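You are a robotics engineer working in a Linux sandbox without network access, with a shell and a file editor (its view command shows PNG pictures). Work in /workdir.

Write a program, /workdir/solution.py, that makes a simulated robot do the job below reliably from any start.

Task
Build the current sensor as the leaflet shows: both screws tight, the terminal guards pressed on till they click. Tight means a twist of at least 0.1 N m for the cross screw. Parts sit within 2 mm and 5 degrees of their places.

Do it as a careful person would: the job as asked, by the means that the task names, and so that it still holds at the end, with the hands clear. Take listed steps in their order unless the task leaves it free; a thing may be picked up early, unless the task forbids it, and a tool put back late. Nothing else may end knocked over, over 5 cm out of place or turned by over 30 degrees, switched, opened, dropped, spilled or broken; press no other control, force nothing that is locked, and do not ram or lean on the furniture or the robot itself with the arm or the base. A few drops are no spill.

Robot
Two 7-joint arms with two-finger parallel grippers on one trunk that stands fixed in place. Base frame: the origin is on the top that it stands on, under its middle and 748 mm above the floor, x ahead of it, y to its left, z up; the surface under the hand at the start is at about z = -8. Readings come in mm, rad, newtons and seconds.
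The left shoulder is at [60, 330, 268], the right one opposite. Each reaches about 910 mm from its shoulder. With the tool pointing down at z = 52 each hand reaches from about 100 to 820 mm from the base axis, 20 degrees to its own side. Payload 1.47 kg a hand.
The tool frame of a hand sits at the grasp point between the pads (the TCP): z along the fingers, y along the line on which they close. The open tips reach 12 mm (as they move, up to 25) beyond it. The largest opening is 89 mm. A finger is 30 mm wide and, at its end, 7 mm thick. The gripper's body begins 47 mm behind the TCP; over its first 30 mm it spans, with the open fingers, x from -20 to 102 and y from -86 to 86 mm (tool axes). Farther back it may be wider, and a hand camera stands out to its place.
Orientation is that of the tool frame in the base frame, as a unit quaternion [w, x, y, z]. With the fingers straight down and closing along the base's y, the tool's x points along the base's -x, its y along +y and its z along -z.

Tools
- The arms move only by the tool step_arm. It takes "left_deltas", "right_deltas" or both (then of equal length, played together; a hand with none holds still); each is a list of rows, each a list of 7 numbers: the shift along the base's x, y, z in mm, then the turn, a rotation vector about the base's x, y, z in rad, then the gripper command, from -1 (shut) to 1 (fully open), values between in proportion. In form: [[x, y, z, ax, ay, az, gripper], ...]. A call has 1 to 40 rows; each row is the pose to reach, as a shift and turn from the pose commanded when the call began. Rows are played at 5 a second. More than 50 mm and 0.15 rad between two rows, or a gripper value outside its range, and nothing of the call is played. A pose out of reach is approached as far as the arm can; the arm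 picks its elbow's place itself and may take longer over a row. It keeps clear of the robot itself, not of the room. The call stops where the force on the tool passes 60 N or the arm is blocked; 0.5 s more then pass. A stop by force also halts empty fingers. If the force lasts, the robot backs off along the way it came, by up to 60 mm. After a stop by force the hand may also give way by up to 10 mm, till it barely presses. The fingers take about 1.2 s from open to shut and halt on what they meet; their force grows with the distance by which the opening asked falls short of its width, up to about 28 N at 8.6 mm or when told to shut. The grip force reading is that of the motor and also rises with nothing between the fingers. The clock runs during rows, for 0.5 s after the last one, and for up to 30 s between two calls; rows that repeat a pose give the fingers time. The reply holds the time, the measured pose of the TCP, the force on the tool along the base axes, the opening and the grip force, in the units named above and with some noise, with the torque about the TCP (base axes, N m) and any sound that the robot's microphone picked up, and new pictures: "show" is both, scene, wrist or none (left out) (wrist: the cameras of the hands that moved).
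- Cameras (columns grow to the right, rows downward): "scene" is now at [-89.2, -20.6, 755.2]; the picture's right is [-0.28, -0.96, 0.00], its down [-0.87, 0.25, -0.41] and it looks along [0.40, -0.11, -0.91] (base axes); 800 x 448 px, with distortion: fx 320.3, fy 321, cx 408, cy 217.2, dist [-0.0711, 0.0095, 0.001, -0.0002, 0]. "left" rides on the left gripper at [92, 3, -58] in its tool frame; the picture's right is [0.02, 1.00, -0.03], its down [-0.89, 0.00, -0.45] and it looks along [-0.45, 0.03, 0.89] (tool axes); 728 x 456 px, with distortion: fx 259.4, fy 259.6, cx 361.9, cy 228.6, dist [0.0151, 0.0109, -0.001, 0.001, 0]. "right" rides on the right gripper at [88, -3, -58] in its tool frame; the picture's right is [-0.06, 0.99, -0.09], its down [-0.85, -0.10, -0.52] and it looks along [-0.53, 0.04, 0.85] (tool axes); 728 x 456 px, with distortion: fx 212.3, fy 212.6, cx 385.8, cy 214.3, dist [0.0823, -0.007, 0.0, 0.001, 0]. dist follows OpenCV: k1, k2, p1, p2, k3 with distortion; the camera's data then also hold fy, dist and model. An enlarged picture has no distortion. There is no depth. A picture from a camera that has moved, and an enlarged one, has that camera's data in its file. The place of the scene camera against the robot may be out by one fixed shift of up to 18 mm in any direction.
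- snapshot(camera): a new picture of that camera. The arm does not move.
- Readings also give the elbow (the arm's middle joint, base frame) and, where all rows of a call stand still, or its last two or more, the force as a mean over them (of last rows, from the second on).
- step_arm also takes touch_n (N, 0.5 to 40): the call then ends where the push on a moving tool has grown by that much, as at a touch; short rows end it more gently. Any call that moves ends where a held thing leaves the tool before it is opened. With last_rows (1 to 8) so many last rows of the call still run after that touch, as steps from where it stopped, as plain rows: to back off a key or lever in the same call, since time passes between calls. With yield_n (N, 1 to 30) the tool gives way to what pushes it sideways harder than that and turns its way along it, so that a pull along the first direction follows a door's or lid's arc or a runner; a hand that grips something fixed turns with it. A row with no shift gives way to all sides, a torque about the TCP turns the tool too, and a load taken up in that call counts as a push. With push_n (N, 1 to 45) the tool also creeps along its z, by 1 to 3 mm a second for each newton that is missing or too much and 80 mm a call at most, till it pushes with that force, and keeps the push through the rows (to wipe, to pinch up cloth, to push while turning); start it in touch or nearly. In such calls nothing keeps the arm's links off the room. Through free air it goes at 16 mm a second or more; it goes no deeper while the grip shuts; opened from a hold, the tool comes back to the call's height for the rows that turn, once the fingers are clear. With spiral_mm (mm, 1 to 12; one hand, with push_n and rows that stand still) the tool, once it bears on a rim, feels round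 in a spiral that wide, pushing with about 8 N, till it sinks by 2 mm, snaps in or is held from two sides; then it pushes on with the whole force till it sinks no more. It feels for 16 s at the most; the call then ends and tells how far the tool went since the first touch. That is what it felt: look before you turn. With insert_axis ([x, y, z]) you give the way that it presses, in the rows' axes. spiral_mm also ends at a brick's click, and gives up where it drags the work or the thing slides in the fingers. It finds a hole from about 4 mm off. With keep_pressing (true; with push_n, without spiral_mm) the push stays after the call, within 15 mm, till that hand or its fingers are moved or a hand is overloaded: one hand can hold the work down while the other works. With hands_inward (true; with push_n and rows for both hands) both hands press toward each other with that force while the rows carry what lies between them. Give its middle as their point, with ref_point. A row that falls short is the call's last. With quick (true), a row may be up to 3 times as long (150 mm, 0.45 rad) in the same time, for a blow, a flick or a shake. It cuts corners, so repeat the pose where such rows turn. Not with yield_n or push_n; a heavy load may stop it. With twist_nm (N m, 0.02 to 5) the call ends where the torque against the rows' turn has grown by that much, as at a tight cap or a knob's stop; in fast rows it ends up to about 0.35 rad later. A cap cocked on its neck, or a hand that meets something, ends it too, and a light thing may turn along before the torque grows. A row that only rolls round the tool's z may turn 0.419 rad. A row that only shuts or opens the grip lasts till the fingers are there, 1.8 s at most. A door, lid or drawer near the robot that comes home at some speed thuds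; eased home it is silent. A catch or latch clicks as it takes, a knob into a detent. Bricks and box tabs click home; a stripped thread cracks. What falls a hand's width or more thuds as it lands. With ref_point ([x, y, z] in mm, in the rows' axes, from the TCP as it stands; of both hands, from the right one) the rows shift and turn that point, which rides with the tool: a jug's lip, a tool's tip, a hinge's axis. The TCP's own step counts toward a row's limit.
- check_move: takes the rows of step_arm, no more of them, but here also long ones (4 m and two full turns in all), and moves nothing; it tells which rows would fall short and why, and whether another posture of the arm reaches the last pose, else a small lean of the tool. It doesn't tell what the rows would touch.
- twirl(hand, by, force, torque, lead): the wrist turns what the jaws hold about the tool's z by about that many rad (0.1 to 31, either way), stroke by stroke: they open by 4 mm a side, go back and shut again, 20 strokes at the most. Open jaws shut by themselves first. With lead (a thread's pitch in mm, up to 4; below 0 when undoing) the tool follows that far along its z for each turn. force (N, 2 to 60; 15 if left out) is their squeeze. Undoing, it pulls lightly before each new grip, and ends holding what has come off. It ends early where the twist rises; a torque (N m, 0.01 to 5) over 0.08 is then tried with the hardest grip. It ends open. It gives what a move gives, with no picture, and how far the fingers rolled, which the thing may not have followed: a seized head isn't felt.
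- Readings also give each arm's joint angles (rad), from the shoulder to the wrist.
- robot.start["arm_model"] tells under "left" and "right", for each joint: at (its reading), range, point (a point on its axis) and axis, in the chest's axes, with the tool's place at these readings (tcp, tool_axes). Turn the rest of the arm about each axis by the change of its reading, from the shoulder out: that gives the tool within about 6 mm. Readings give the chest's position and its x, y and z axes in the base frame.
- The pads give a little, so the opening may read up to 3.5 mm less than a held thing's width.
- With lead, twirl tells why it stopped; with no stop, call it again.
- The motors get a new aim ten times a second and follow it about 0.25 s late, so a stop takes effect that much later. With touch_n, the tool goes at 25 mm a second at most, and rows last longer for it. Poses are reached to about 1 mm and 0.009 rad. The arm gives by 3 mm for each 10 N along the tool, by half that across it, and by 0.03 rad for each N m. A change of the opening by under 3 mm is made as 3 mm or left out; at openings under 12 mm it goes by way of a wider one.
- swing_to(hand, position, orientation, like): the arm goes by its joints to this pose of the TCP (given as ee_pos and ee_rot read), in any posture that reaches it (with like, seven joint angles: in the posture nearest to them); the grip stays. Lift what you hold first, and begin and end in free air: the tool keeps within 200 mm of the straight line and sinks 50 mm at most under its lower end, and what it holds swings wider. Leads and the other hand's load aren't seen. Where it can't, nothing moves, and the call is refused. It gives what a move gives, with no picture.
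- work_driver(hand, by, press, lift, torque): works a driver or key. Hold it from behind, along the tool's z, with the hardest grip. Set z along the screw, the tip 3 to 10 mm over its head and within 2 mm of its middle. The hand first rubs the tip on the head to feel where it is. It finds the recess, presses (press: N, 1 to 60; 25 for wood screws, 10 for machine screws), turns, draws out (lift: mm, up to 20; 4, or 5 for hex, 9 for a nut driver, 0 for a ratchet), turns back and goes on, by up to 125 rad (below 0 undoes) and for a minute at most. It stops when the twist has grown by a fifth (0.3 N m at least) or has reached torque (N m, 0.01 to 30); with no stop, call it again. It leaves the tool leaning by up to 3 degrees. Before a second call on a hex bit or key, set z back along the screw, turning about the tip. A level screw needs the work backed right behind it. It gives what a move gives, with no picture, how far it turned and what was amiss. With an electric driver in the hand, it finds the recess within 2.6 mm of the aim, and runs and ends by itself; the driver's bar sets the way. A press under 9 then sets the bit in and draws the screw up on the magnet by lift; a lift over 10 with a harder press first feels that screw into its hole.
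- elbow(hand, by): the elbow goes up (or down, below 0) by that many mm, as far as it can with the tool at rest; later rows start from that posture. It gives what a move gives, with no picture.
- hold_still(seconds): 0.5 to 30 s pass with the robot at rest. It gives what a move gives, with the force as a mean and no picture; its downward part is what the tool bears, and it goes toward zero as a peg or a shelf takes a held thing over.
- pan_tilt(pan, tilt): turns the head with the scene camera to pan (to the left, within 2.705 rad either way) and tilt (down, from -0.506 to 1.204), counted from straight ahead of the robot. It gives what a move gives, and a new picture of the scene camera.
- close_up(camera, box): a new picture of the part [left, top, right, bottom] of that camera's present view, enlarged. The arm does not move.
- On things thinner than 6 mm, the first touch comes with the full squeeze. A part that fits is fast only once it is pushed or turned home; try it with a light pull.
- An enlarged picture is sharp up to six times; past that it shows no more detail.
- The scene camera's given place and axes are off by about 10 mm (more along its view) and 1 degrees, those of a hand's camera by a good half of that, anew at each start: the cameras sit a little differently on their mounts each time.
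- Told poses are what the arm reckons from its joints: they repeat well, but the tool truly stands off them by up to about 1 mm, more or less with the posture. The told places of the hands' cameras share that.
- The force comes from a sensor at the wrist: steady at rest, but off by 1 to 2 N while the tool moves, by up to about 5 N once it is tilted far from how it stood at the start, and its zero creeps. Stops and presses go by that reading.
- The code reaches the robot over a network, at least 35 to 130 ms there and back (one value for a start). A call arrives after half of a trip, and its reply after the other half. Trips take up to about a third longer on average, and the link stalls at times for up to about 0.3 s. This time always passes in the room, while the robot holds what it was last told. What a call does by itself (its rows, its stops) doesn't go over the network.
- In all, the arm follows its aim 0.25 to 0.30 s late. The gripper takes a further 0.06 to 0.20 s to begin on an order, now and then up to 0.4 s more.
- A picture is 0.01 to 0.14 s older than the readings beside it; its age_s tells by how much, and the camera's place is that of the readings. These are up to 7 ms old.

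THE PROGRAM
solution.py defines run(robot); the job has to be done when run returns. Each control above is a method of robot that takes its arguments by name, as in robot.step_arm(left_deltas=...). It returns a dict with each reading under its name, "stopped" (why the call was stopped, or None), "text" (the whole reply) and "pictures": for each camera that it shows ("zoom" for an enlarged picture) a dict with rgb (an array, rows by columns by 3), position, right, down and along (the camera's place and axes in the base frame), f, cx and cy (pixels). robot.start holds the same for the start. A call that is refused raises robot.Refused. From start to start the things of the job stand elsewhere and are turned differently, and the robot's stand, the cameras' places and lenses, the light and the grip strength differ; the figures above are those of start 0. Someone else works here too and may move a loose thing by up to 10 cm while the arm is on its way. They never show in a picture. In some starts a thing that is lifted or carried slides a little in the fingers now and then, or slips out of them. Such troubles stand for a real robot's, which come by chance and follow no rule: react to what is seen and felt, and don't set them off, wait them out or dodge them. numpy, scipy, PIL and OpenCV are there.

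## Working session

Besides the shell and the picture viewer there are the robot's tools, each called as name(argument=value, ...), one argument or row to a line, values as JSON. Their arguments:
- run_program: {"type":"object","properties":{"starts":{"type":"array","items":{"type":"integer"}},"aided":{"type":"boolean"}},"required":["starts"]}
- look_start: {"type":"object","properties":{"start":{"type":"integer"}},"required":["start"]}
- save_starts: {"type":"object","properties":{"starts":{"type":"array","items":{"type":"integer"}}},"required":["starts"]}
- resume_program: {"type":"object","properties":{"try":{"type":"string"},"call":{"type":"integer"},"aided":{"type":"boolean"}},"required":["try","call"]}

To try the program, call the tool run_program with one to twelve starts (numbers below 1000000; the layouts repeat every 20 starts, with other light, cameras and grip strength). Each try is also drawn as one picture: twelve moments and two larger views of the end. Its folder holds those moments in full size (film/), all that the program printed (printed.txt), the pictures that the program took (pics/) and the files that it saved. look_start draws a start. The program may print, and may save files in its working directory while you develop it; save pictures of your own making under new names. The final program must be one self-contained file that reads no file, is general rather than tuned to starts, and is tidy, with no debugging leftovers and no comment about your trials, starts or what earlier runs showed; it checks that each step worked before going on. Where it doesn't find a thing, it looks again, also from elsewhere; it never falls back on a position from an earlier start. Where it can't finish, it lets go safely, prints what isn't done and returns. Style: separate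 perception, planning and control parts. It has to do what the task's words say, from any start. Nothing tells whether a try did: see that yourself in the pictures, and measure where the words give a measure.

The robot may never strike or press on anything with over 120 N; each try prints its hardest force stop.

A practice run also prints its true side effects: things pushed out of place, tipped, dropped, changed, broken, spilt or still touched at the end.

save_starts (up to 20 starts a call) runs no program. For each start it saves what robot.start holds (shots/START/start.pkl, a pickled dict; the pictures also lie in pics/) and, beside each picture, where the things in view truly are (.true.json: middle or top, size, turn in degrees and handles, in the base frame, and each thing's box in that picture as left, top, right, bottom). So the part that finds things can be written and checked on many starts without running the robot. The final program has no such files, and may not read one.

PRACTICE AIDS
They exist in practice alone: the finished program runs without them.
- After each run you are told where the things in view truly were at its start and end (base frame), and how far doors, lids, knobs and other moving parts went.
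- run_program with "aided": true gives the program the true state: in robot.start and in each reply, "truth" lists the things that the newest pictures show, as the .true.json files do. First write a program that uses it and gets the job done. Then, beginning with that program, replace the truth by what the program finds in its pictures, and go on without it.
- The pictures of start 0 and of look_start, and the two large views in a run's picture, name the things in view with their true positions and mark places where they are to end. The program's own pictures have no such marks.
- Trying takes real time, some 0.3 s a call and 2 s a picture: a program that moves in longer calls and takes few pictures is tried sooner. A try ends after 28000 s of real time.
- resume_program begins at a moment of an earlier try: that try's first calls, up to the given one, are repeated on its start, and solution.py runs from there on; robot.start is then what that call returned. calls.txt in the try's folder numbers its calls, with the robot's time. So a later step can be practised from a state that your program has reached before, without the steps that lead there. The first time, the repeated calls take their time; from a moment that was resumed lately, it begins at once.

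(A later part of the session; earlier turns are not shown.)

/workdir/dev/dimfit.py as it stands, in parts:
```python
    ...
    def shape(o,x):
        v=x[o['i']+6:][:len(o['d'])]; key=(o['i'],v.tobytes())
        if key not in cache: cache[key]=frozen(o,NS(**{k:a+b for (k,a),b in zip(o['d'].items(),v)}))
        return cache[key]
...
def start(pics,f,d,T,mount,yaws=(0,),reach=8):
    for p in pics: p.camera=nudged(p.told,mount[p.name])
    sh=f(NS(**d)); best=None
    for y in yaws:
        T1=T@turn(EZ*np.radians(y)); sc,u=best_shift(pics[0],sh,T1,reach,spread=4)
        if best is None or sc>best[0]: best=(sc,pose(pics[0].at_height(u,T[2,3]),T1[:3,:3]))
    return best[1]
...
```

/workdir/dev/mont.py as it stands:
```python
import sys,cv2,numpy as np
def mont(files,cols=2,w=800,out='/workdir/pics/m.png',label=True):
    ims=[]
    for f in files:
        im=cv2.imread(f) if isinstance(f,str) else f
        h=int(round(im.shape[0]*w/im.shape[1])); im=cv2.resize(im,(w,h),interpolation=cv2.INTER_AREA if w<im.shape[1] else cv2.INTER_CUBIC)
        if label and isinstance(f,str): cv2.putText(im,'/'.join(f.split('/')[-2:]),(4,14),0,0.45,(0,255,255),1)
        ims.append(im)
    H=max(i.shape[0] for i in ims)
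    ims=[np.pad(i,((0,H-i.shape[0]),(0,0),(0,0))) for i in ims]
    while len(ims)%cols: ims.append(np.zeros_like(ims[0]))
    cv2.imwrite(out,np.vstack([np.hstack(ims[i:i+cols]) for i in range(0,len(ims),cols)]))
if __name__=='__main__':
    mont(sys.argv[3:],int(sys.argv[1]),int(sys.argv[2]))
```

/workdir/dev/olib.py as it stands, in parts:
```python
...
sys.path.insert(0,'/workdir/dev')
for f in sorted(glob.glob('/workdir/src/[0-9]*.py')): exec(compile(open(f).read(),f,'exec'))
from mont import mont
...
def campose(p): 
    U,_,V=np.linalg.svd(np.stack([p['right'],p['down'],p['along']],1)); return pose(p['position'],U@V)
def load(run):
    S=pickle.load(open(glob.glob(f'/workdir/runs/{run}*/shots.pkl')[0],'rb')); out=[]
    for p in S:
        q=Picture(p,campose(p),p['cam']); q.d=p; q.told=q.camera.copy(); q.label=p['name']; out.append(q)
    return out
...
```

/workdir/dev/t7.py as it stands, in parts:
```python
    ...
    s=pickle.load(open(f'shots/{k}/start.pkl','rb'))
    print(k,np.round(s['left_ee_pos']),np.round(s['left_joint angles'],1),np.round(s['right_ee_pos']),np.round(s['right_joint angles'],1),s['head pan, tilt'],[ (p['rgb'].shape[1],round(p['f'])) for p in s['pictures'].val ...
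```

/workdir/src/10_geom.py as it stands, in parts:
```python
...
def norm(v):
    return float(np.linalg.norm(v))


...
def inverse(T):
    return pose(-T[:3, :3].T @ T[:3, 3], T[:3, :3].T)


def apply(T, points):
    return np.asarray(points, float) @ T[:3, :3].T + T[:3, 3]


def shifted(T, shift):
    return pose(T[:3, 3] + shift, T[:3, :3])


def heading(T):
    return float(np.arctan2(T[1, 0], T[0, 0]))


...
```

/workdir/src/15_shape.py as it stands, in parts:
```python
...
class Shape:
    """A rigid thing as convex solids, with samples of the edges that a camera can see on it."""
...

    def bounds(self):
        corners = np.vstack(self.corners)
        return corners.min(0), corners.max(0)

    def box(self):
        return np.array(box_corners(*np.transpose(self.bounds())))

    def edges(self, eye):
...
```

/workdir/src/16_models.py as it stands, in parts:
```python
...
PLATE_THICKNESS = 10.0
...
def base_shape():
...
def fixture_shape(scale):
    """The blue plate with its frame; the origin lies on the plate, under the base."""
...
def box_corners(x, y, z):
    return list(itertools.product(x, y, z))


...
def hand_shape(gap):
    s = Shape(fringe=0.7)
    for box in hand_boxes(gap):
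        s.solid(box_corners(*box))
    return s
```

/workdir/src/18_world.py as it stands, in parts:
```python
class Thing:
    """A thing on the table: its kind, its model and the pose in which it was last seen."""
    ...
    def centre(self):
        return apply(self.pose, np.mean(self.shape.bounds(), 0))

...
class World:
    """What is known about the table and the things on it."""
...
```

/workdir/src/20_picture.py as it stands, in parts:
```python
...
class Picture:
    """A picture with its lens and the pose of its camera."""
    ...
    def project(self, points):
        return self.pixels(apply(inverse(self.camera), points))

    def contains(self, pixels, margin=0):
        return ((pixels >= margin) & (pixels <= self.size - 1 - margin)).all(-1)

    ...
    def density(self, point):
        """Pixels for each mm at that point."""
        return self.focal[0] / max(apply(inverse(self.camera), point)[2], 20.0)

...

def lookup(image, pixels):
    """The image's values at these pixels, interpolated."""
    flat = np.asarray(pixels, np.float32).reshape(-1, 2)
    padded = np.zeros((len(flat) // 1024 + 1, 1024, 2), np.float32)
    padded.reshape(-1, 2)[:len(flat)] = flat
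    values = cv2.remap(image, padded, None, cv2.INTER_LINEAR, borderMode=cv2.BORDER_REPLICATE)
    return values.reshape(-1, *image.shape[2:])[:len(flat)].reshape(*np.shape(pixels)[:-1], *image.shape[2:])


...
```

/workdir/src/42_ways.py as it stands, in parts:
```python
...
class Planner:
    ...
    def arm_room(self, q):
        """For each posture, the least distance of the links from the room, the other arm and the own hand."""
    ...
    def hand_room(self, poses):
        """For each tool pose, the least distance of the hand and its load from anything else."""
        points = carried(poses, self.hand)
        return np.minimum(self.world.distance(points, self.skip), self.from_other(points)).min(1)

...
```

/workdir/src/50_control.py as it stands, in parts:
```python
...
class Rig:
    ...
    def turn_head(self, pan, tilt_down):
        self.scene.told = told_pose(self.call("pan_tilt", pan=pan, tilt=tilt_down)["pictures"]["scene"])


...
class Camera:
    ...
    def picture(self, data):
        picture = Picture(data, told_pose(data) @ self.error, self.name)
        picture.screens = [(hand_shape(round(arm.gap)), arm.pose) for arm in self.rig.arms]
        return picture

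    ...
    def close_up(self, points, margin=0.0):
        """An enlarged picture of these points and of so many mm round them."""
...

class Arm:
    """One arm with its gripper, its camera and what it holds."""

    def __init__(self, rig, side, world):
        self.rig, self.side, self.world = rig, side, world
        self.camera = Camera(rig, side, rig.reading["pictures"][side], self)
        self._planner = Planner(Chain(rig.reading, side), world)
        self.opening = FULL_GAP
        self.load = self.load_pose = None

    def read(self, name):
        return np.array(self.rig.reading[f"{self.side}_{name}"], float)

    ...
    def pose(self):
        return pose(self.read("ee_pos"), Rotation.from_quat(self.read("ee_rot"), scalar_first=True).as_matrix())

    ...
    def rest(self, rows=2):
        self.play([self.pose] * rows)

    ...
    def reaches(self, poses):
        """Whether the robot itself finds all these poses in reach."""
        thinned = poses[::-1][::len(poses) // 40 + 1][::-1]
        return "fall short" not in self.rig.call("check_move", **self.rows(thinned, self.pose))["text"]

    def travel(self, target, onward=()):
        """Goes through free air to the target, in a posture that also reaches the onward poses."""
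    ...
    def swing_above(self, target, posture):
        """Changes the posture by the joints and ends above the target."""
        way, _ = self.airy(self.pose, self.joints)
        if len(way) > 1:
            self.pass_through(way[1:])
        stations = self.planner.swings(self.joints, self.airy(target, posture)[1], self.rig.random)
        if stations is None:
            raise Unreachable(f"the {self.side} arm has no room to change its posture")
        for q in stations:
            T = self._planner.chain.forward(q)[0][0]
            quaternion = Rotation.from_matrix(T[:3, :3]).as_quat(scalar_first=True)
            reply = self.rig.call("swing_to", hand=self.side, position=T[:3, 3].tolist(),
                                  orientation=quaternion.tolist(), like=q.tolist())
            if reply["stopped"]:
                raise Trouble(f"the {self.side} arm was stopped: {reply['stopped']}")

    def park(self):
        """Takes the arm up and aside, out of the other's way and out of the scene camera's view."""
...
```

View /workdir/pics/m.png

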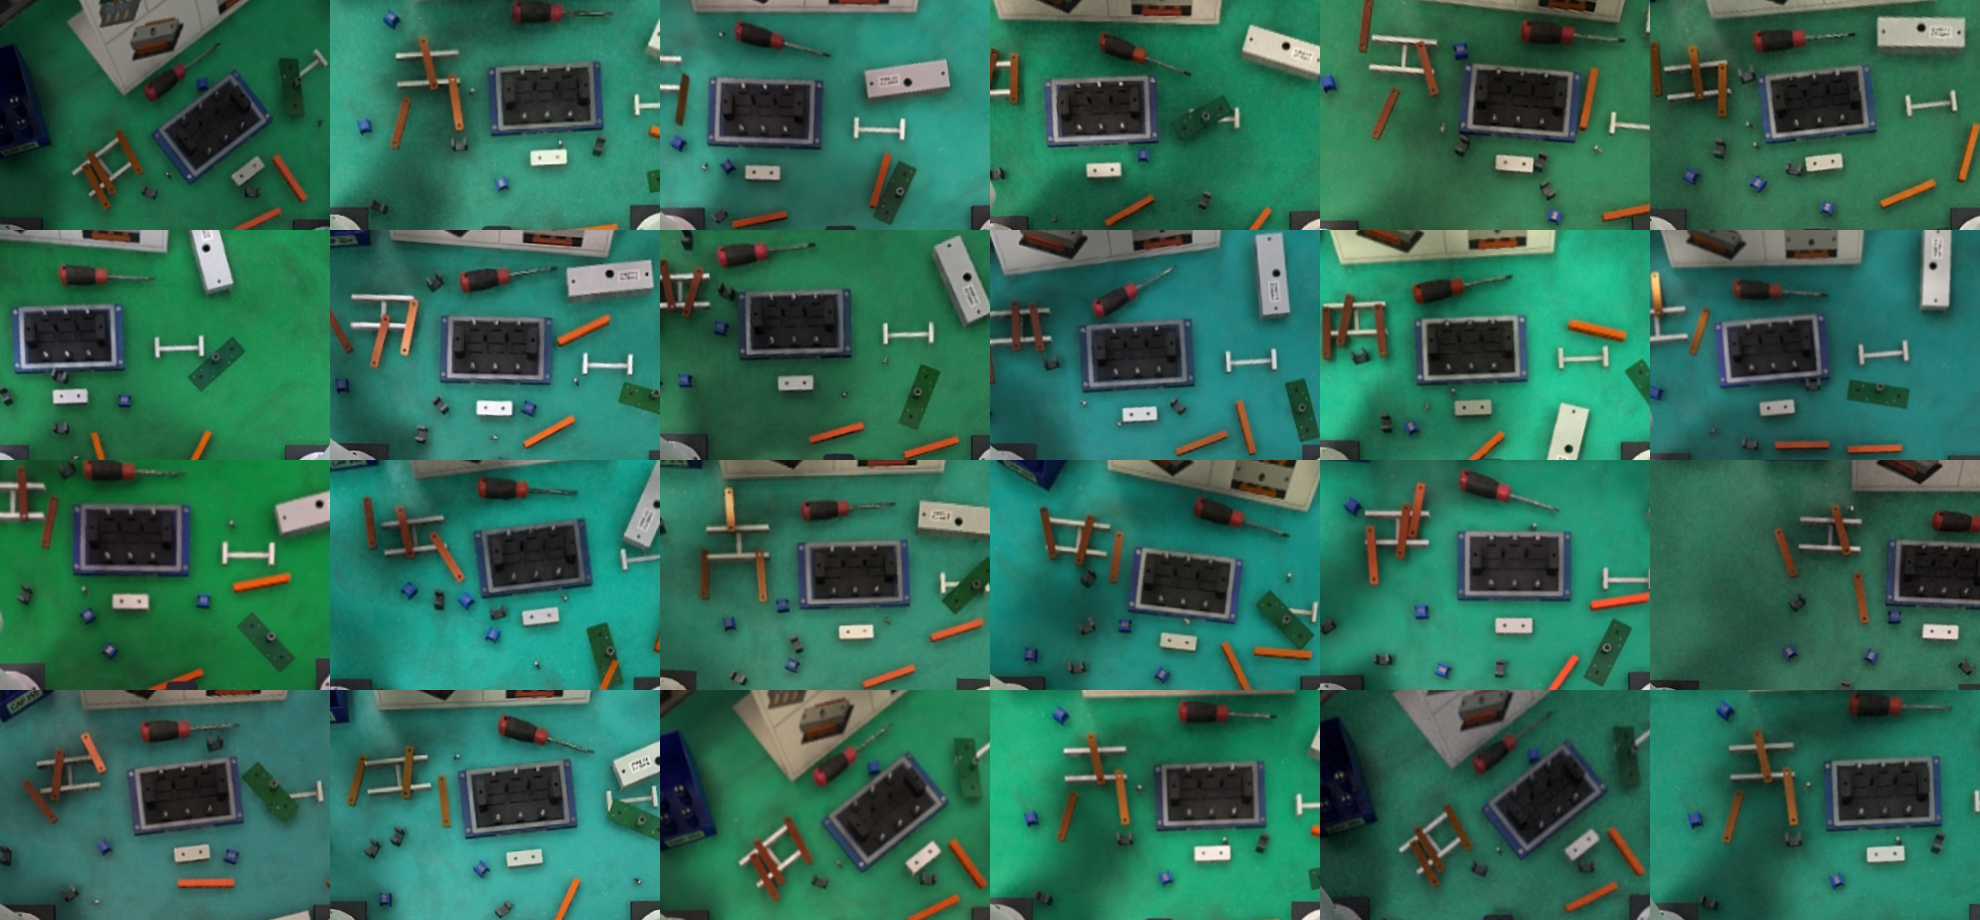

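```bash
cd /workdir && python3 - <<'E'
p='/workdir/src/15_shape.py'; s=open(p).read()
s=s.replace("""    def bounds(self):
        corners = np.vstack(self.corners)
        return corners.min(0), corners.max(0)

    def box(self):
        return np.array(box_corners(*np.transpose(self.bounds())))
""","""    @functools.cached_property
    def bounds(self):
        corners = np.vstack(self.corners)
        return np.array([corners.min(0), corners.max(0)])

    @property
    def box(self):
        return np.array(box_corners(*self.bounds.T))
"""); open(p,'w').write(s)
import glob
for p in glob.glob('/workdir/src/*.py'):
    s=open(p).read(); s=s.replace('.bounds()','.bounds'); open(p,'w').write(s)
p='/workdir/src/50_control.py'; s=open(p).read()
s=s.replace('''

class Arm:
''','''
    def mosaic(self, points, zoom):
        """One large picture of the area that these points cover, pieced together from enlarged ones."""
        pixels = self.lens.pixels(apply(inverse(self.carrier @ self.mount), points))
        pixels = pixels[self.lens.contains(pixels)]
        tile, low, high = self.lens.size / zoom, pixels.min(0), pixels.max(0)
        counts = np.ceil((high - low + 1) / (0.85 * tile))
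        cell = (high - low + 1) / counts
        return pieced([self.part(low + (index + 0.5) * cell, zoom) for index in np.unique((pixels - low) // cell, axis=0)])


class Arm:
''',1); open(p,'w').write(s)
p='/workdir/src/20_picture.py'; s=open(p).read()
s=s.replace('''

def lookup(image, pixels):''','''
    def cropped(self, points, margin):
        """The part of the picture round these points."""
        pixels, rim = self.project(points), margin * self.density(np.mean(points, 0))
        low = np.clip(pixels.min(0) - rim, 0, self.size - 16).astype(int)
        high = np.clip(pixels.max(0) + rim, low + 16, self.size).astype(int)
        (f, fy), (cx, cy) = self.focal, self.centre - low
        data = dict(rgb=self.rgb[low[1]:high[1], low[0]:high[0]], f=f, fy=fy, cx=cx, cy=cy, dist=self.dist)
        part = Picture(data, self.camera, self.name)
        part.screens = self.screens
        return part


def pieced(tiles):
    """Joins enlarged pictures taken from one place."""
    f = np.median([t.focal[0] for t in tiles])
    low = np.floor(np.min([-t.centre / t.focal * f for t in tiles], 0))
    size = np.ceil(np.max([(t.size - t.centre) / t.focal * f for t in tiles], 0) - low).astype(int)
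    rgb = np.zeros((size[1], size[0], 3), np.uint8)
    for t in tiles:
        ratio = f / t.focal
        warp = np.column_stack([np.diag(ratio), -t.centre * ratio - low])
        cv2.warpAffine(t.rgb, warp, size.tolist(), rgb, cv2.INTER_LINEAR, cv2.BORDER_TRANSPARENT)
    whole = Picture(dict(rgb=rgb, f=f, cx=-low[0], cy=-low[1]), tiles[-1].camera, tiles[-1].name)
    whole.screens = tiles[-1].screens
    return whole


def lookup(image, pixels):''',1); open(p,'w').write(s)
E
cat > src/22_colour.py <<'E'
# ----------------------------------------------------------------------------------------------
# Perception: finding things by their colour and outline
# ----------------------------------------------------------------------------------------------

def ramp(values, low, high):
    return np.clip((values - low) / (high - low), 0, 1)


class PlanView:
    """A picture laid out on a level plane, with a map (0 to 1) for each kind of colour."""

    def __init__(self, picture, low, high, z, step):
        self.picture, self.z, self.step = picture, z, step
        xs, ys = (np.arange(a, b, step) for a, b in zip(low, high))
        self.points = np.stack([*np.meshgrid(xs, ys), np.full((len(ys), len(xs)), z)], -1)
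        pixels = picture.project(self.points)
        self.rgb = lookup(cv2.blur(picture.rgb, (3, 3)), pixels).astype(np.float32)
        self.shown = picture.contains(pixels) & self.rgb.any(2)
        r, g, b = np.moveaxis(self.rgb, 2, 0)
        greenness = (g - r) / (g + r + 20)
        self.mat = self.mat_colour(self.shown & (greenness > 0.1) & (g > 0.85 * b))
        mat_r, mat_g, _ = np.moveaxis(self.mat, 2, 0)
        green = ramp(greenness * (mat_g + mat_r + 20) / np.maximum(mat_g - mat_r, 5), 0.35, 0.75)
        blue = ramp((b - g) / (b + g + 20), 0.06, 0.2) * ramp((b - r) / (b + r + 20), 0.1, 0.25)
        warm = ramp((r - b) / (r + b + 20), 0.14, 0.28) * ramp((r - g) / (r + g + 20), 0.0, 0.04)
        grey = (1 - green) * (1 - blue) * (1 - warm)
        ratios = np.log((self.rgb + 12) / (self.mat + 12))
        tint = np.hypot(ratios[..., 0] - ratios[..., 1], ratios[..., 2] - ratios[..., 1])
        value = self.rgb.max(2) / mat_g
        maps = dict(blue=blue, warm=warm, grey=grey, light=grey * ramp(value, 0.65, 0.95),
                    dark=ramp(value, 0.8, 0.55) * (1 - blue) * (1 - warm),
                    other=ramp(np.hypot(tint, 0.6 * ratios[..., 1]), 0.1, 0.28))
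        maps["laminate"] = maps["other"] * ramp(greenness, 0.05, 0.12) * (1 - blue) * ramp(value, 1.2, 1.0)
        self.maps = {name: (values * self.shown).astype(np.float32) for name, values in maps.items()}

    def mat_colour(self, greenish):
        """The colour that the bare mat has at each place, with its shadows and its sheen."""
        typical = np.median(self.rgb[greenish], 0) if greenish.any() else np.array([60, 150, 110], np.float32)
        ratios = np.log((self.rgb + 12) / (typical + 12))
        bare = greenish & (np.abs(ratios[..., 2] - ratios[..., 1]) < 0.14) & (ratios[..., 1] > -0.9)
        size = np.maximum(np.array(bare.shape[::-1]) * self.step // 8, 2).astype(int).tolist()
        sums = cv2.resize(np.dstack([self.rgb, np.ones_like(bare)]) * bare[..., None], size, interpolation=cv2.INTER_AREA)
        sums = cv2.GaussianBlur(sums, (0, 0), 3.5) + 0.01 * np.append(typical, 1)
        return cv2.resize((sums[..., :3] / sums[..., 3:]).astype(np.float32), bare.shape[::-1])

    def matches(self, pattern, yaws, scale=1.0):
        """For each place the best score of the pattern, and its yaw.

        A pattern lists frames round one middle: colour, weight, outer half sizes and inner half sizes.
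        """
        n = int(max(np.hypot(*outer) for _, _, outer, _ in pattern) * scale / self.step) + 1
        xs, ys = np.meshgrid(*[np.arange(-n, n + 1) * self.step / scale] * 2)
        best, best_yaw = np.full(self.shown.shape, -9.0), np.zeros(self.shown.shape)
        for yaw in yaws:
            u, v = np.abs(xs * np.cos(yaw) + ys * np.sin(yaw)), np.abs(ys * np.cos(yaw) - xs * np.sin(yaw))
            kernels = {}
            for colour, weight, *sizes in pattern:
                outer, inner = (ramp(np.minimum(a - u, b - v) / self.step, -0.5, 0.5) * (a > 0) for a, b in sizes)
                kernels[colour] = kernels.get(colour, 0) + weight * (outer - inner) / (outer - inner).sum()
            score = sum(cv2.filter2D(self.maps[c], -1, k, borderType=cv2.BORDER_CONSTANT) for c, k in kernels.items())
            best_yaw[score > best] = yaw
            best = np.maximum(best, score)
        return best, best_yaw

    def peaks(self, pattern, yaws, scale, least, apart, count):
        """The best places of a pattern, as scores and poses."""
        score, yaw = self.matches(pattern, yaws, scale)
        tops = (score == ndimage.maximum_filter(score, int(2 * apart / self.step) | 1)) & (score > least)
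        cells = sorted(map(tuple, np.argwhere(tops)), key=lambda cell: -score[cell])[:count]
        return [(float(score[cell]), pose(self.points[cell], rot(EZ * yaw[cell]))) for cell in cells]


NONE = (0, 0)
FIXTURE_PATTERN = (("dark", 0.3, (78, 46), NONE), ("light", 0.25, (96, 62), (88, 54)), ("dark", -0.2, (96, 62), (88, 54)),
                   ("blue", 0.45, (111, 60), (98, 60)), ("blue", -0.4, (78, 46), NONE), ("blue", -0.3, (125, 80), (114, 72)))
E
cat > dev/t8.py <<'E'
exec(open('/workdir/dev/olib.py').read())
import json
for k in list(range(20))+[20,21,40,41]:
    s=pickle.load(open(f'shots/{k}/start.pkl','rb')); d=s['pictures']['scene']; p=Picture(d,campose(d),'scene')
    t0=time.time(); v=PlanView(p,(100,-550),(700,550),10,3)
    pk=v.peaks(FIXTURE_PATTERN,np.radians(np.arange(-180,0,4)),1.01,0.2,60,2)
    tr=[x for c in ('scene','left','right') for x in json.load(open(f'/workdir/shots/{k}/pics/000_{c}.true.json'))['things'] if 'base' in x['name']]
    print(k,[(round(a,2),T[:2,3],round(np.degrees(heading(T)))) for a,T in pk],[(x['centre'],x['yaw']) for x in tr[:1]],round(time.time()-t0,2))
E
python3 dev/t8.py
```

```text
0 [(0.6, array([319., -79.]), -52), (0.33, array([514., 434.]), -144)] [([334.0, -92.0, 19.0], -52.0)] 0.41
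1 [(0.65, array([373., -82.]), -88), (0.34, array([631., 434.]), -88)] [] 0.42
2 [(0.67, array([343., 140.]), -92), (0.3, array([610., 182.]), -96)] [([326.0, 141.0, 19.0], -92.0)] 0.42
3 [(0.65, array([346., 125.]), -88), (0.32, array([586., 227.]), -92)] [] 0.41
4 [(0.66, array([361., -52.]), -96), (0.27, array([ 601., -127.]), -104)] [([362.0, -51.0, 21.0], -96.0)] 0.41
5 [(0.69, array([361.,  14.]), -84), (0.3, array([601., 125.]), -88)] [] 0.4
6 [(0.71, array([352., 212.]), -88), (0.36, array([610., 386.]), -96)] [([356.0, 180.0, 23.0], -88.0)] 0.39
7 [(0.67, array([328.,  17.]), -92), (0.31, array([619., 197.]), -92)] [([334.0, 51.0, 25.0], -90.0)] 0.39
8 [(0.58, array([382.,  80.]), -88), (0.24, array([637., 215.]), -88)] [] 0.41
9 [(0.63, array([319.,  56.]), -88), (0.34, array([550., 263.]), -88)] [([316.0, 65.0, 25.0], -86.0)] 0.41
10 [(0.6, array([328.,  47.]), -88), (0.32, array([565., 206.]), -88)] [] 0.4
11 [(0.8, array([325., 104.]), -84), (0.34, array([634., 275.]), -88)] [([352.0, 97.0, 20.0], -85.0)] 0.4
12 [(0.75, array([409.,  86.]), -92), (0.25, array([ 196., -487.]), -180)] [] 0.42
13 [(0.5, array([373., -55.]), -84), (0.29, array([604.,  68.]), -84)] [([379.0, -62.0, 23.0], -84.0)] 0.41
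14 [(0.69, array([340., -37.]), -88), (0.35, array([613., 194.]), -100)] [([345.0, -49.0, 26.0], -86.0)] 0.4
15 [(0.7, array([319., -40.]), -96), (0.29, array([586.,   5.]), -104)] [] 0.41
16 [(0.62, array([358., -37.]), -92), (0.25, array([637., -13.]), -88)] [([352.0, -39.0, 18.0], -91.0)] 0.41
17 [(0.68, array([ 340., -235.]), -92), (0.37, array([613., 410.]), -76)] [] 0.41
18 [(0.61, array([355., -19.]), -84), (0.32, array([592.,  77.]), -88)] [([362.0, -2.0, 19.0], -83.0)] 0.39
19 [(0.67, array([352., -25.]), -84), (0.31, array([589., 149.]), -88)] [] 0.41
20 [(0.55, array([ 325., -100.]), -52), (0.34, array([553., 374.]), -172)] [] 0.39
21 [(0.52, array([358., -91.]), -88), (0.33, array([628., 128.]), -100)] [([352.0, -94.0, 24.0], -87.0)] 0.39
40 [(0.72, array([ 349., -100.]), -52), (0.34, array([556., 419.]), -148)] [] 0.4
41 [(0.7, array([ 361., -115.]), -88), (0.31, array([634., 113.]), -92)] [] 0.41
```

```bash
cd /workdir && cat > src/60_setup.py <<'E'
# ----------------------------------------------------------------------------------------------
# The job: getting to know the place
# ----------------------------------------------------------------------------------------------

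def find_fixture(picture, world, low, high, yaws, step):
    view = PlanView(picture, low, high, world.table + PLATE_THICKNESS + 3, step)
    found = view.peaks(FIXTURE_PATTERN, yaws, world.scale, 0.3, 60, 1)
    return shifted(found[0][1], -3 * EZ) if found else None


def varied_views(arm, point, count):
    """Easy tool poses from which the camera sees the point, turned as differently as can be."""
    planner, views = arm.planner, []
    for slant, yaw in itertools.product((0.25, -0.2, 0.7), np.arange(8) * np.pi / 4):
        T = arm.view(point, yaw, slant, 215)
        postures, strains = planner.postures([T])
        if len(postures) and planner.hand_room(T)[0] > 35 and planner.arm_room(postures[0])[0] > 25:
            views.append((T, postures[0], strains[0] + abs(slant - 0.25)))
    chosen = [min(views, key=lambda view: view[2])]
    while len(chosen) < count:
        chosen.append(max(views, key=lambda view: min(norm(view[0][:3, 2] - T[:3, 2]) + 0.3 * norm(view[0][:3, 0] - T[:3, 0])
                                                      for T, _, _ in chosen) - 0.45 * view[2]))
    order = min(itertools.permutations(chosen[1:]),
                key=lambda rest: np.abs(np.diff([q for _, q, _ in (chosen[0], *rest)], axis=0)).max(1).sum())
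    return [T for T, _, _ in (chosen[0], *order)]
E
cat > dev/dlib.py <<'E'
# development harness: loads src, logs calls, keeps pictures
import builtins,glob,os,pickle,time,traceback,sys
for _f in sorted(glob.glob('/workdir/src/[0-9]*.py')): exec(compile(open(_f).read(),_f,'exec'))
np.set_printoptions(precision=2,suppress=True,linewidth=220)
_log=open('log.txt','w')
def log(*a): builtins.print(*a,file=_log,flush=True)
class Spy:
    def __init__(s,robot): s._r=robot; s.start=robot.start; s.Refused=robot.Refused; s.n=0; s.truth={}; s.t0=time.time()
    def __getattr__(s,name):
        f=getattr(s._r,name)
        def g(**kw):
            s.n+=1; side='left' if 'left_deltas' in kw else 'right' if 'right_deltas' in kw else kw.get('hand')
            short={k:(f'{len(v)}x{np.array(v[-1])}' if k.endswith('deltas') else np.array(v) if isinstance(v,list) else v) for k,v in kw.items() if k!='orientation'}
            short=' '.join(f'{k}={v}' for k,v in short.items())
            try: r=f(**kw)
            except s.Refused as e: log(f'  #{s.n} {name} {short} REFUSED {e}'); raise
            if name=='check_move': log(f'  #{s.n} {name} {short} {r["text"][:200]}')
            elif side and 't' in r:
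                extra=r['text'].split('head pan, tilt')[-1].split('\n',1)[1:]
                log(f'  #{s.n} t{r["t"]} {name} {short} -> {r[side+"_ee_pos"]} F{r[side+"_ft_force"]} M{r[side+"_moment"]} g{r[side+"_finger_gap"]}', np.array(r[side+'_joint angles']) if name=='swing_to' else '', ' | '.join(extra).replace('\n',' | ').replace('the force on the tool changed by as much as was asked; the commanded pose now lies on the row\'s line, as far along as the tool got','TOUCH')[:400],*[f'{k}={r[k]}' for k in r if 'sound' in k or 'heard' in k])
            else: log(f'  #{s.n} {name} {short}')
            s.last=r
            return r
        return g
def pack(p,**kw): return dict(rgb=cv2.imencode('.png',p.rgb)[1],f=p.focal[0],fy=p.focal[1],cx=p.centre[0],cy=p.centre[1],dist=p.dist,camera=p.camera,name=p.name,hands=[(sh.gap,T) for sh,T in p.screens],**kw)
E
cat >> dev/olib.py <<'E'
def unpack(d):
    p=Picture(dict(d,rgb=cv2.imdecode(d['rgb'],1)),d['camera'].copy(),d['name']); p.screens=[(hand_shape(g),T) for g,T in d['hands']]; p.d=d; return p
E
python3 - <<'E'
p='/workdir/src/16_models.py'; s=open(p).read()
s=s.replace("    s = Shape(fringe=0.7)\n","    s = Shape(fringe=0.7)\n    s.gap = gap  # DEV\n"); open(p,'w').write(s)
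E
cat > solution.py <<'E'
exec(open('/workdir/dev/dlib.py').read())
def run(robot):
    robot=Spy(robot); world=World(); rig=Rig(robot,world); out=[]
    try:
        rig.turn_head(0.0,1.15)
        T=find_fixture(rig.scene.whole(),world,(100,-550),(700,550),np.radians(np.arange(-180,0,4)),3)
        world.fixture=Thing(None,fixture_shape(1.0),T); world.base=Thing(None,base_shape(),T); world.things+=[world.fixture,world.base]
        for arm in sorted(rig.arms,key=lambda a:-abs(a.pose[1,3])): arm.park()
        out.append(pack(rig.scene.close_up(apply(T,world.fixture.shape.box),30),label='fix',truth=robot.last.get('truth')))
        grid=np.array(box_corners(np.arange(-80,700,20),np.arange(-640,641,20),[0]))
        out.append(pack(rig.scene.mosaic(grid,4.5),label='mosaic'))
        out.append(pack(rig.scene.whole(),label='whole',truth=robot.last.get('truth')))
        for arm in rig.arms:
            t=time.time(); views=varied_views(arm,world.fixture.pose[:3,3],5); log('views',time.time()-t); aim=world.fixture.pose[:3,3].copy()
            for k,V in enumerate(views):
                t=time.time(); arm.travel(shifted(V,world.fixture.pose[:3,3]-aim)); arm.rest(1); log('travel',time.time()-t,arm.joints)
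                p=arm.camera.close_up(apply(world.fixture.pose,world.fixture.shape.box),45 if k==0 else 18)
                out.append(pack(p,label='cal',tool=arm.pose,truth=robot.last.get('truth')))
                if k==0:
                    c=world.fixture.pose[:2,3]
                    T=find_fixture(p,world,c-190,c+190,heading(world.fixture.pose)+np.radians(np.arange(-8,9,2)),2); log(T)
                    world.fixture.pose=world.base.pose=T
            side=arm._planner.side
            for P,yaw in (((330,330*side,0),0),((130,130*side,0),0.3*side)):
                arm.travel(arm.view(np.array(P,float),yaw,0.35,340)); arm.rest(1)
                out.append(pack(arm.camera.whole(),label='whole',truth=robot.last.get('truth')))
                g=np.array(box_corners(np.arange(-270,271,20),np.arange(-270,271,20),[0])); g=g[np.linalg.norm(g,axis=1)<(300 if P[0]>200 else 200)]+P
                out.append(pack(arm.camera.mosaic(g,3),label='mosaic'))
            arm.park()
    except Exception: log(traceback.format_exc()); print('FAILED')
    pickle.dump(out,open('survey.pkl','wb')); print('real',time.time()-robot.t0)
E
```

```text
(no output)
```

run_program(
  starts=[16,2],
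  aided=true,
)

```text
start 16: the program ran to its end; ended at 86 s after 125 calls; force stops 0; side effects: none; picture: runs/007_start16/film.png
truly, at the start (base frame, mm): steel core middle [149.0, -8.0, 3.0], turned -7.0 degrees; copper bar middle [373.0, 239.0, 1.0], turned -89.0 degrees; sensing block middle [471.0, 277.0, -2.0], turned -125.0 degrees; steel core middle [171.0, 222.0, 3.0], turned -90.0 degrees; copper bar middle [417.0, 176.0, 5.0], turned -99.0 degrees; sensing block middle [263.0, 145.0, -2.0], turned -87.0 degrees; steel core middle [238.0, 331.0, 3.0], turned 126.0 degrees; copper bar middle [457.0, 150.0, 5.0], turned -101.0 degrees; sensing block middle [148.0, 104.0, -2.0], turned -112.0 degrees; long circuit board middle [182.0, -224.0, 1.0], turned 153.0 degrees; sensor hood middle [434.0, -388.0, 2.0], turned 64.0 degrees; cross screw middle [312.0, -375.0, -5.0], turned -120.0 degrees; terminal guard middle [125.0, -125.0, -2.0], turned -36.0 degrees; cross screw middle [430.0, -76.0, -5.0], turned 52.0 degrees; terminal guard middle [279.0, -246.0, -2.0], turned -82.0 degrees; current sensor base middle [352.0, -39.0, 18.0], turned -91.0 degrees
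truly, at the end (base frame, mm): steel core middle [149.0, -8.0, 3.0], turned -7.0 degrees; copper bar middle [373.0, 239.0, 1.0], turned -89.0 degrees; sensing block middle [471.0, 277.0, -2.0], turned -125.0 degrees; steel core middle [171.0, 222.0, 3.0], turned -90.0 degrees; copper bar middle [417.0, 176.0, 5.0], turned -99.0 degrees; sensing block middle [263.0, 145.0, -2.0], turned -87.0 degrees; steel core middle [238.0, 331.0, 3.0], turned 126.0 degrees; copper bar middle [457.0, 150.0, 5.0], turned -101.0 degrees; sensing block middle [148.0, 104.0, -2.0], turned -112.0 degrees; long circuit board middle [182.0, -224.0, 1.0], turned 153.0 degrees; sensor hood middle [434.0, -388.0, 2.0], turned 64.0 degrees; cross screw middle [312.0, -375.0, -5.0], turned -120.0 degrees; terminal guard middle [125.0, -125.0, -2.0], turned -36.0 degrees; cross screw middle [430.0, -76.0, -5.0], turned 52.0 degrees; terminal guard middle [279.0, -246.0, -2.0], turned -82.0 degrees; capacitor middle [609.0, 329.0, 13.0], turned -96.0 degrees
real 83.11329627037048

start 2: the program ran to its end; ended at 85 s after 110 calls; force stops 0; side effects: none; picture: runs/007_start2/film.png
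truly, at the start (base frame, mm): copper bar middle [443.0, 450.0, -5.0], turned -94.0 degrees; sensing block middle [340.0, 495.0, 0.0], turned 25.0 degrees; steel core middle [125.0, 232.0, 4.0], turned 132.0 degrees; copper bar middle [397.0, 378.0, 7.0], turned -83.0 degrees; sensing block middle [268.0, 313.0, 0.0], turned -120.0 degrees; steel core middle [298.0, 394.0, 4.0], turned -28.0 degrees; copper bar middle [354.0, 305.0, 0.0], turned -99.0 degrees; sensing block middle [221.0, 216.0, 0.0], turned 36.0 degrees; long circuit board middle [169.0, -113.0, 2.0], turned -25.0 degrees; sensor hood middle [382.0, -135.0, 3.0], turned -83.0 degrees; terminal guard middle [191.0, -84.0, -1.0], turned -17.0 degrees; cross screw middle [485.0, 226.0, -3.0], turned -51.0 degrees; terminal guard middle [116.0, 154.0, -1.0], turned -79.0 degrees; leaflet middle [627.0, 61.0, 131.0], turned -91.0 degrees; cross screwdriver middle [460.0, 104.0, 7.0], turned -103.0 degrees; current sensor base middle [326.0, 141.0, 19.0], turned -92.0 degrees
truly, at the end (base frame, mm): steel core middle [111.0, 502.0, 4.0], turned -129.0 degrees; copper bar middle [443.0, 450.0, -5.0], turned -94.0 degrees; sensing block middle [340.0, 495.0, 0.0], turned 25.0 degrees; steel core middle [125.0, 232.0, 4.0], turned 132.0 degrees; copper bar middle [397.0, 378.0, 7.0], turned -83.0 degrees; sensing block middle [268.0, 313.0, 0.0], turned -120.0 degrees; steel core middle [298.0, 394.0, 4.0], turned -28.0 degrees; copper bar middle [354.0, 305.0, 0.0], turned -99.0 degrees; sensing block middle [221.0, 216.0, 0.0], turned 36.0 degrees; long circuit board middle [169.0, -113.0, 2.0], turned -25.0 degrees; sensor hood middle [382.0, -135.0, 3.0], turned -83.0 degrees; cross screw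 middle [224.0, 262.0, -3.0], turned 19.0 degrees; terminal guard middle [191.0, -84.0, -1.0], turned -17.0 degrees; terminal guard middle [116.0, 154.0, -1.0], turned -79.0 degrees; capacitor middle [564.0, 457.0, 15.0], turned -90.0 degrees; capacitor middle [566.0, 499.0, 15.0], turned -94.0 degrees
real 84.14011573791504
```

```bash
cd /workdir; grep -v close_up runs/007_start16/log.txt | cut -c1-260 | head -50; cat > dev/t9.py <<'E'
exec(open('/workdir/dev/olib.py').read())
S=[unpack(d) for d in pickle.load(open(f'runs/{sys.argv[1]}/survey.pkl','rb'))]
print([(p.d['label'],p.size) for p in S])
ims=[]
for p in S:
    im=p.rgb[:,:,::-1]; h=im.shape[0]; w=max(im.shape[1],int(h*1.6)); ims.append(np.pad(im,((0,0),(0,w-im.shape[1]),(0,0))))
mont(ims,5,400)
E
python3 dev/t9.py 007_start2
```

```text
  #1 pan_tilt pan=0.0 tilt=1.15
  #2 snapshot camera=scene
  #3 t5.7 swing_to hand=left position=[310. 410. 320.] like=[ 0.91 -1.13 -0.65  2.35 -0.6   1.79  0.46] -> [310.1, 410.4, 320.2] F[0.3, -0.2, 0.0] M[0.03, 0.04, 0.0] g88.9 [ 0.84 -1.09 -0.64  2.35 -0.56  1.75  0.41] 
  #4 t9.7 swing_to hand=right position=[ 310. -410.  320.] like=[ 0.92 -1.13 -0.65  2.35 -0.6   1.79  0.46] -> [309.9, -409.9, 319.9] F[0.1, 0.1, 0.1] M[0.0, 0.01, 0.0] g88.9 [ 0.84 -1.09 -0.64  2.36 -0.56  1.75  0.41] 
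  #31 snapshot camera=scene
views 0.3945767879486084
  #32 check_move left_deltas=14x[  38.81 -436.35 -181.58   -0.09   -0.22   -0.78    1.  ] every row is in reach
  #33 t15.9 step_arm left_deltas=14x[  38.81 -436.35 -181.58   -0.09   -0.22   -0.78    1.  ] -> [349.0, -26.0, 138.1] F[0.1, 0.1, 0.3] M[0.0, 0.04, -0.01] g88.9  
  #34 t16.7 step_arm left_deltas=1x[0. 0. 0. 0. 0. 0. 1.] -> [348.9, -26.4, 138.8] F[0.0, -0.1, 0.4] M[0.02, 0.03, -0.01] g88.9  
travel 2.2253987789154053 [ 1.68 -0.06 -0.79  2.44 -0.14  0.51  0.22]
[[ -0.03   1.     0.   346.  ]
 [ -1.    -0.03   0.   -43.  ]
 [  0.     0.     1.     5.  ]
 [  0.     0.     0.     1.  ]]
  #36 check_move left_deltas=14x[-53.99 -65.72 -19.53  -0.01  -0.5    1.54   1.  ] every row is in reach
  #37 t20.3 step_arm left_deltas=14x[-53.99 -65.72 -19.53  -0.01  -0.5    1.54   1.  ] -> [295.0, -92.5, 118.8] F[0.2, -0.1, -0.6] M[0.05, -0.03, 0.01] g88.9  
  #38 t21.1 step_arm left_deltas=1x[0. 0. 0. 0. 0. 0. 1.] -> [295.0, -92.4, 119.0] F[0.0, 0.1, -0.5] M[0.01, -0.04, -0.02] g88.9  
travel 2.345486640930176 [ 1.82  0.5  -0.57  1.87 -0.37  1.2   2.24]
  #40 check_move left_deltas=9x[49.61 35.3  19.72 -0.42  0.18  0.77  1.  ] every row is in reach
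  #41 t23.7 step_arm left_deltas=9x[49.61 35.3  19.72 -0.42  0.18  0.77  1.  ] -> [344.4, -56.3, 138.5] F[0.7, 0.0, -0.4] M[0.02, 0.09, 0.02] g88.9  
  #42 t24.5 step_arm left_deltas=1x[0. 0. 0. 0. 0. 0. 1.] -> [344.3, -56.3, 138.5] F[0.6, 0.1, -0.6] M[0.0, 0.08, 0.02] g88.9  
travel 1.840329885482788 [ 1.58  0.34 -0.65  1.93  0.08  1.14  2.47]
  #44 check_move left_deltas=9x[32.87 46.43 -6.96 -0.43  0.17 -0.77  1.  ] every row is in reach
  #45 t27.2 step_arm left_deltas=9x[32.87 46.43 -6.96 -0.43  0.17 -0.77  1.  ] -> [377.4, -10.5, 131.3] F[0.5, 0.3, 0.0] M[-0.04, 0.08, -0.01] g88.9  
  #46 t28.0 step_arm left_deltas=1x[0. 0. 0. 0. 0. 0. 1.] -> [377.4, -10.6, 131.3] F[0.5, 0.1, -0.2] M[-0.02, 0.08, -0.01] g88.9  
travel 1.6268484592437744 [ 1.31  0.14 -0.58  2.19  0.38  0.87  1.26]
  #48 check_move left_deltas=31x[-17.3  -33.79   7.42  -0.86  -0.36  -3.79   1.  ] every row is in reach
  #49 t35.0 step_arm left_deltas=31x[-17.3  -33.79   7.42  -0.86  -0.36  -3.79   1.  ] -> [359.5, -43.9, 138.5] F[0.7, 0.1, -0.4] M[-0.02, 0.11, 0.0] g88.9  
  #50 t35.8 step_arm left_deltas=1x[0. 0. 0. 0. 0. 0. 1.] -> [360.0, -44.2, 138.6] F[0.7, 0.2, -0.5] M[-0.03, 0.11, 0.0] g88.9  
travel 3.7698709964752197 [ 1.08  0.26 -0.28  1.97  0.27  1.11 -2.48]
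  #52 check_move left_deltas=25x[ 12.18 375.59 113.28   0.16  -0.     3.14   1.  ] every row is in reach
  #53 t41.6 step_arm left_deltas=25x[ 12.18 375.59 113.28   0.16  -0.     3.14   1.  ] -> [372.0, 331.5, 252.8] F[0.1, 0.2, 0.4] M[-0.02, 0.02, -0.02] g88.9  
  #54 t42.4 step_arm left_deltas=1x[0. 0. 0. 0. 0. 0. 1.] -> [371.9, 331.6, 252.0] F[0.3, 0.1, 0.1] M[-0.01, 0.05, -0.01] g88.9  
  #55 snapshot camera=left
  #68 check_move left_deltas=9x[-202.01 -187.81   -0.12   -0.      0.      0.3     1.  ] every row is in reach
  #69 t45.9 step_arm left_deltas=9x[-202.01 -187.81   -0.12   -0.      0.      0.3     1.  ] -> [170.0, 144.1, 251.8] F[0.2, 0.1, -0.3] M[-0.01, 0.03, -0.01] g88.9  
  #70 t46.7 step_arm left_deltas=1x[0. 0. 0. 0. 0. 0. 1.] -> [170.2, 144.0, 252.0] F[0.2, 0.1, 0.0] M[-0.01, 0.04, -0.01] g88.9  
  #71 snapshot camera=left
  #78 t49.3 swing_to hand=left position=[310. 410. 320.] like=[ 0.91 -1.13 -0.65  2.35 -0.6   1.79  0.46] -> [310.1, 409.9, 320.0] F[0.4, -0.3, -0.2] M[0.03, 0.06, -0.01] g88.9 [ 0.85 -1.08 -0.64  2.35 -0.56  1.75  0.4 ] 
views 0.4686110019683838
  #79 check_move right_deltas=13x[  18.86  357.48 -181.64    0.09   -0.21    0.78    1.  ] every row is in reach
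  #80 t53.0 step_arm right_deltas=13x[  18.86  357.48 -181.64    0.09   -0.21    0.78    1.  ] -> [329.0, -53.0, 137.9] F[0.1, 0.1, -0.2] M[-0.01, 0.0, 0.0] g88.9  
  #81 t53.9 step_arm right_deltas=1x[0. 0. 0. 0. 0. 0. 1.] -> [329.3, -53.2, 138.1] F[0.1, 0.1, -0.1] M[-0.01, 0.01, 0.0] g88.9  
travel 2.395019054412842 [ 1.57 -0.38 -0.81  2.66 -0.5   0.59  0.38]
[[ -0.03   1.     0.   352.  ]
 [ -1.    -0.03   0.   -33.  ]
 [  0.     0.     1.     5.  ]
 [  0.     0.     0.     1.  ]]
  #83 check_move right_deltas=20x[ 28.3   94.95 -21.22  -0.22  -0.53  -2.31   1.  ] every row is in reach
  #84 t58.7 step_arm right_deltas=20x[ 28.3   94.95 -21.22  -0.22  -0.53  -2.31   1.  ] -> [357.2, 42.6, 116.5] F[0.1, -0.3, 0.2] M[0.06, 0.0, 0.0] g88.9  
[('fix', array([800, 448])), ('mosaic', array([2689, 1356])), ('whole', array([800, 448])), ('cal', array([728, 453])), ('cal', array([728, 453])), ('cal', array([728, 453])), ('cal', array([728, 453])), ('cal', array([728, 453])), ('whole', array([728, 456])), ('mosaic', array([1627, 1203])), ('whole', array([728, 456])), ('mosaic', array([1150, 1001])), ('cal', array([728, 453])), ('cal', array([728, 453])), ('cal', array([728, 453])), ('cal', array([728, 453])), ('cal', array([728, 453])), ('whole', array([728, 456])), ('mosaic', array([1652, 1159])), ('whole', array([728, 456])), ('mosaic', array([1165, 1006]))]
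```

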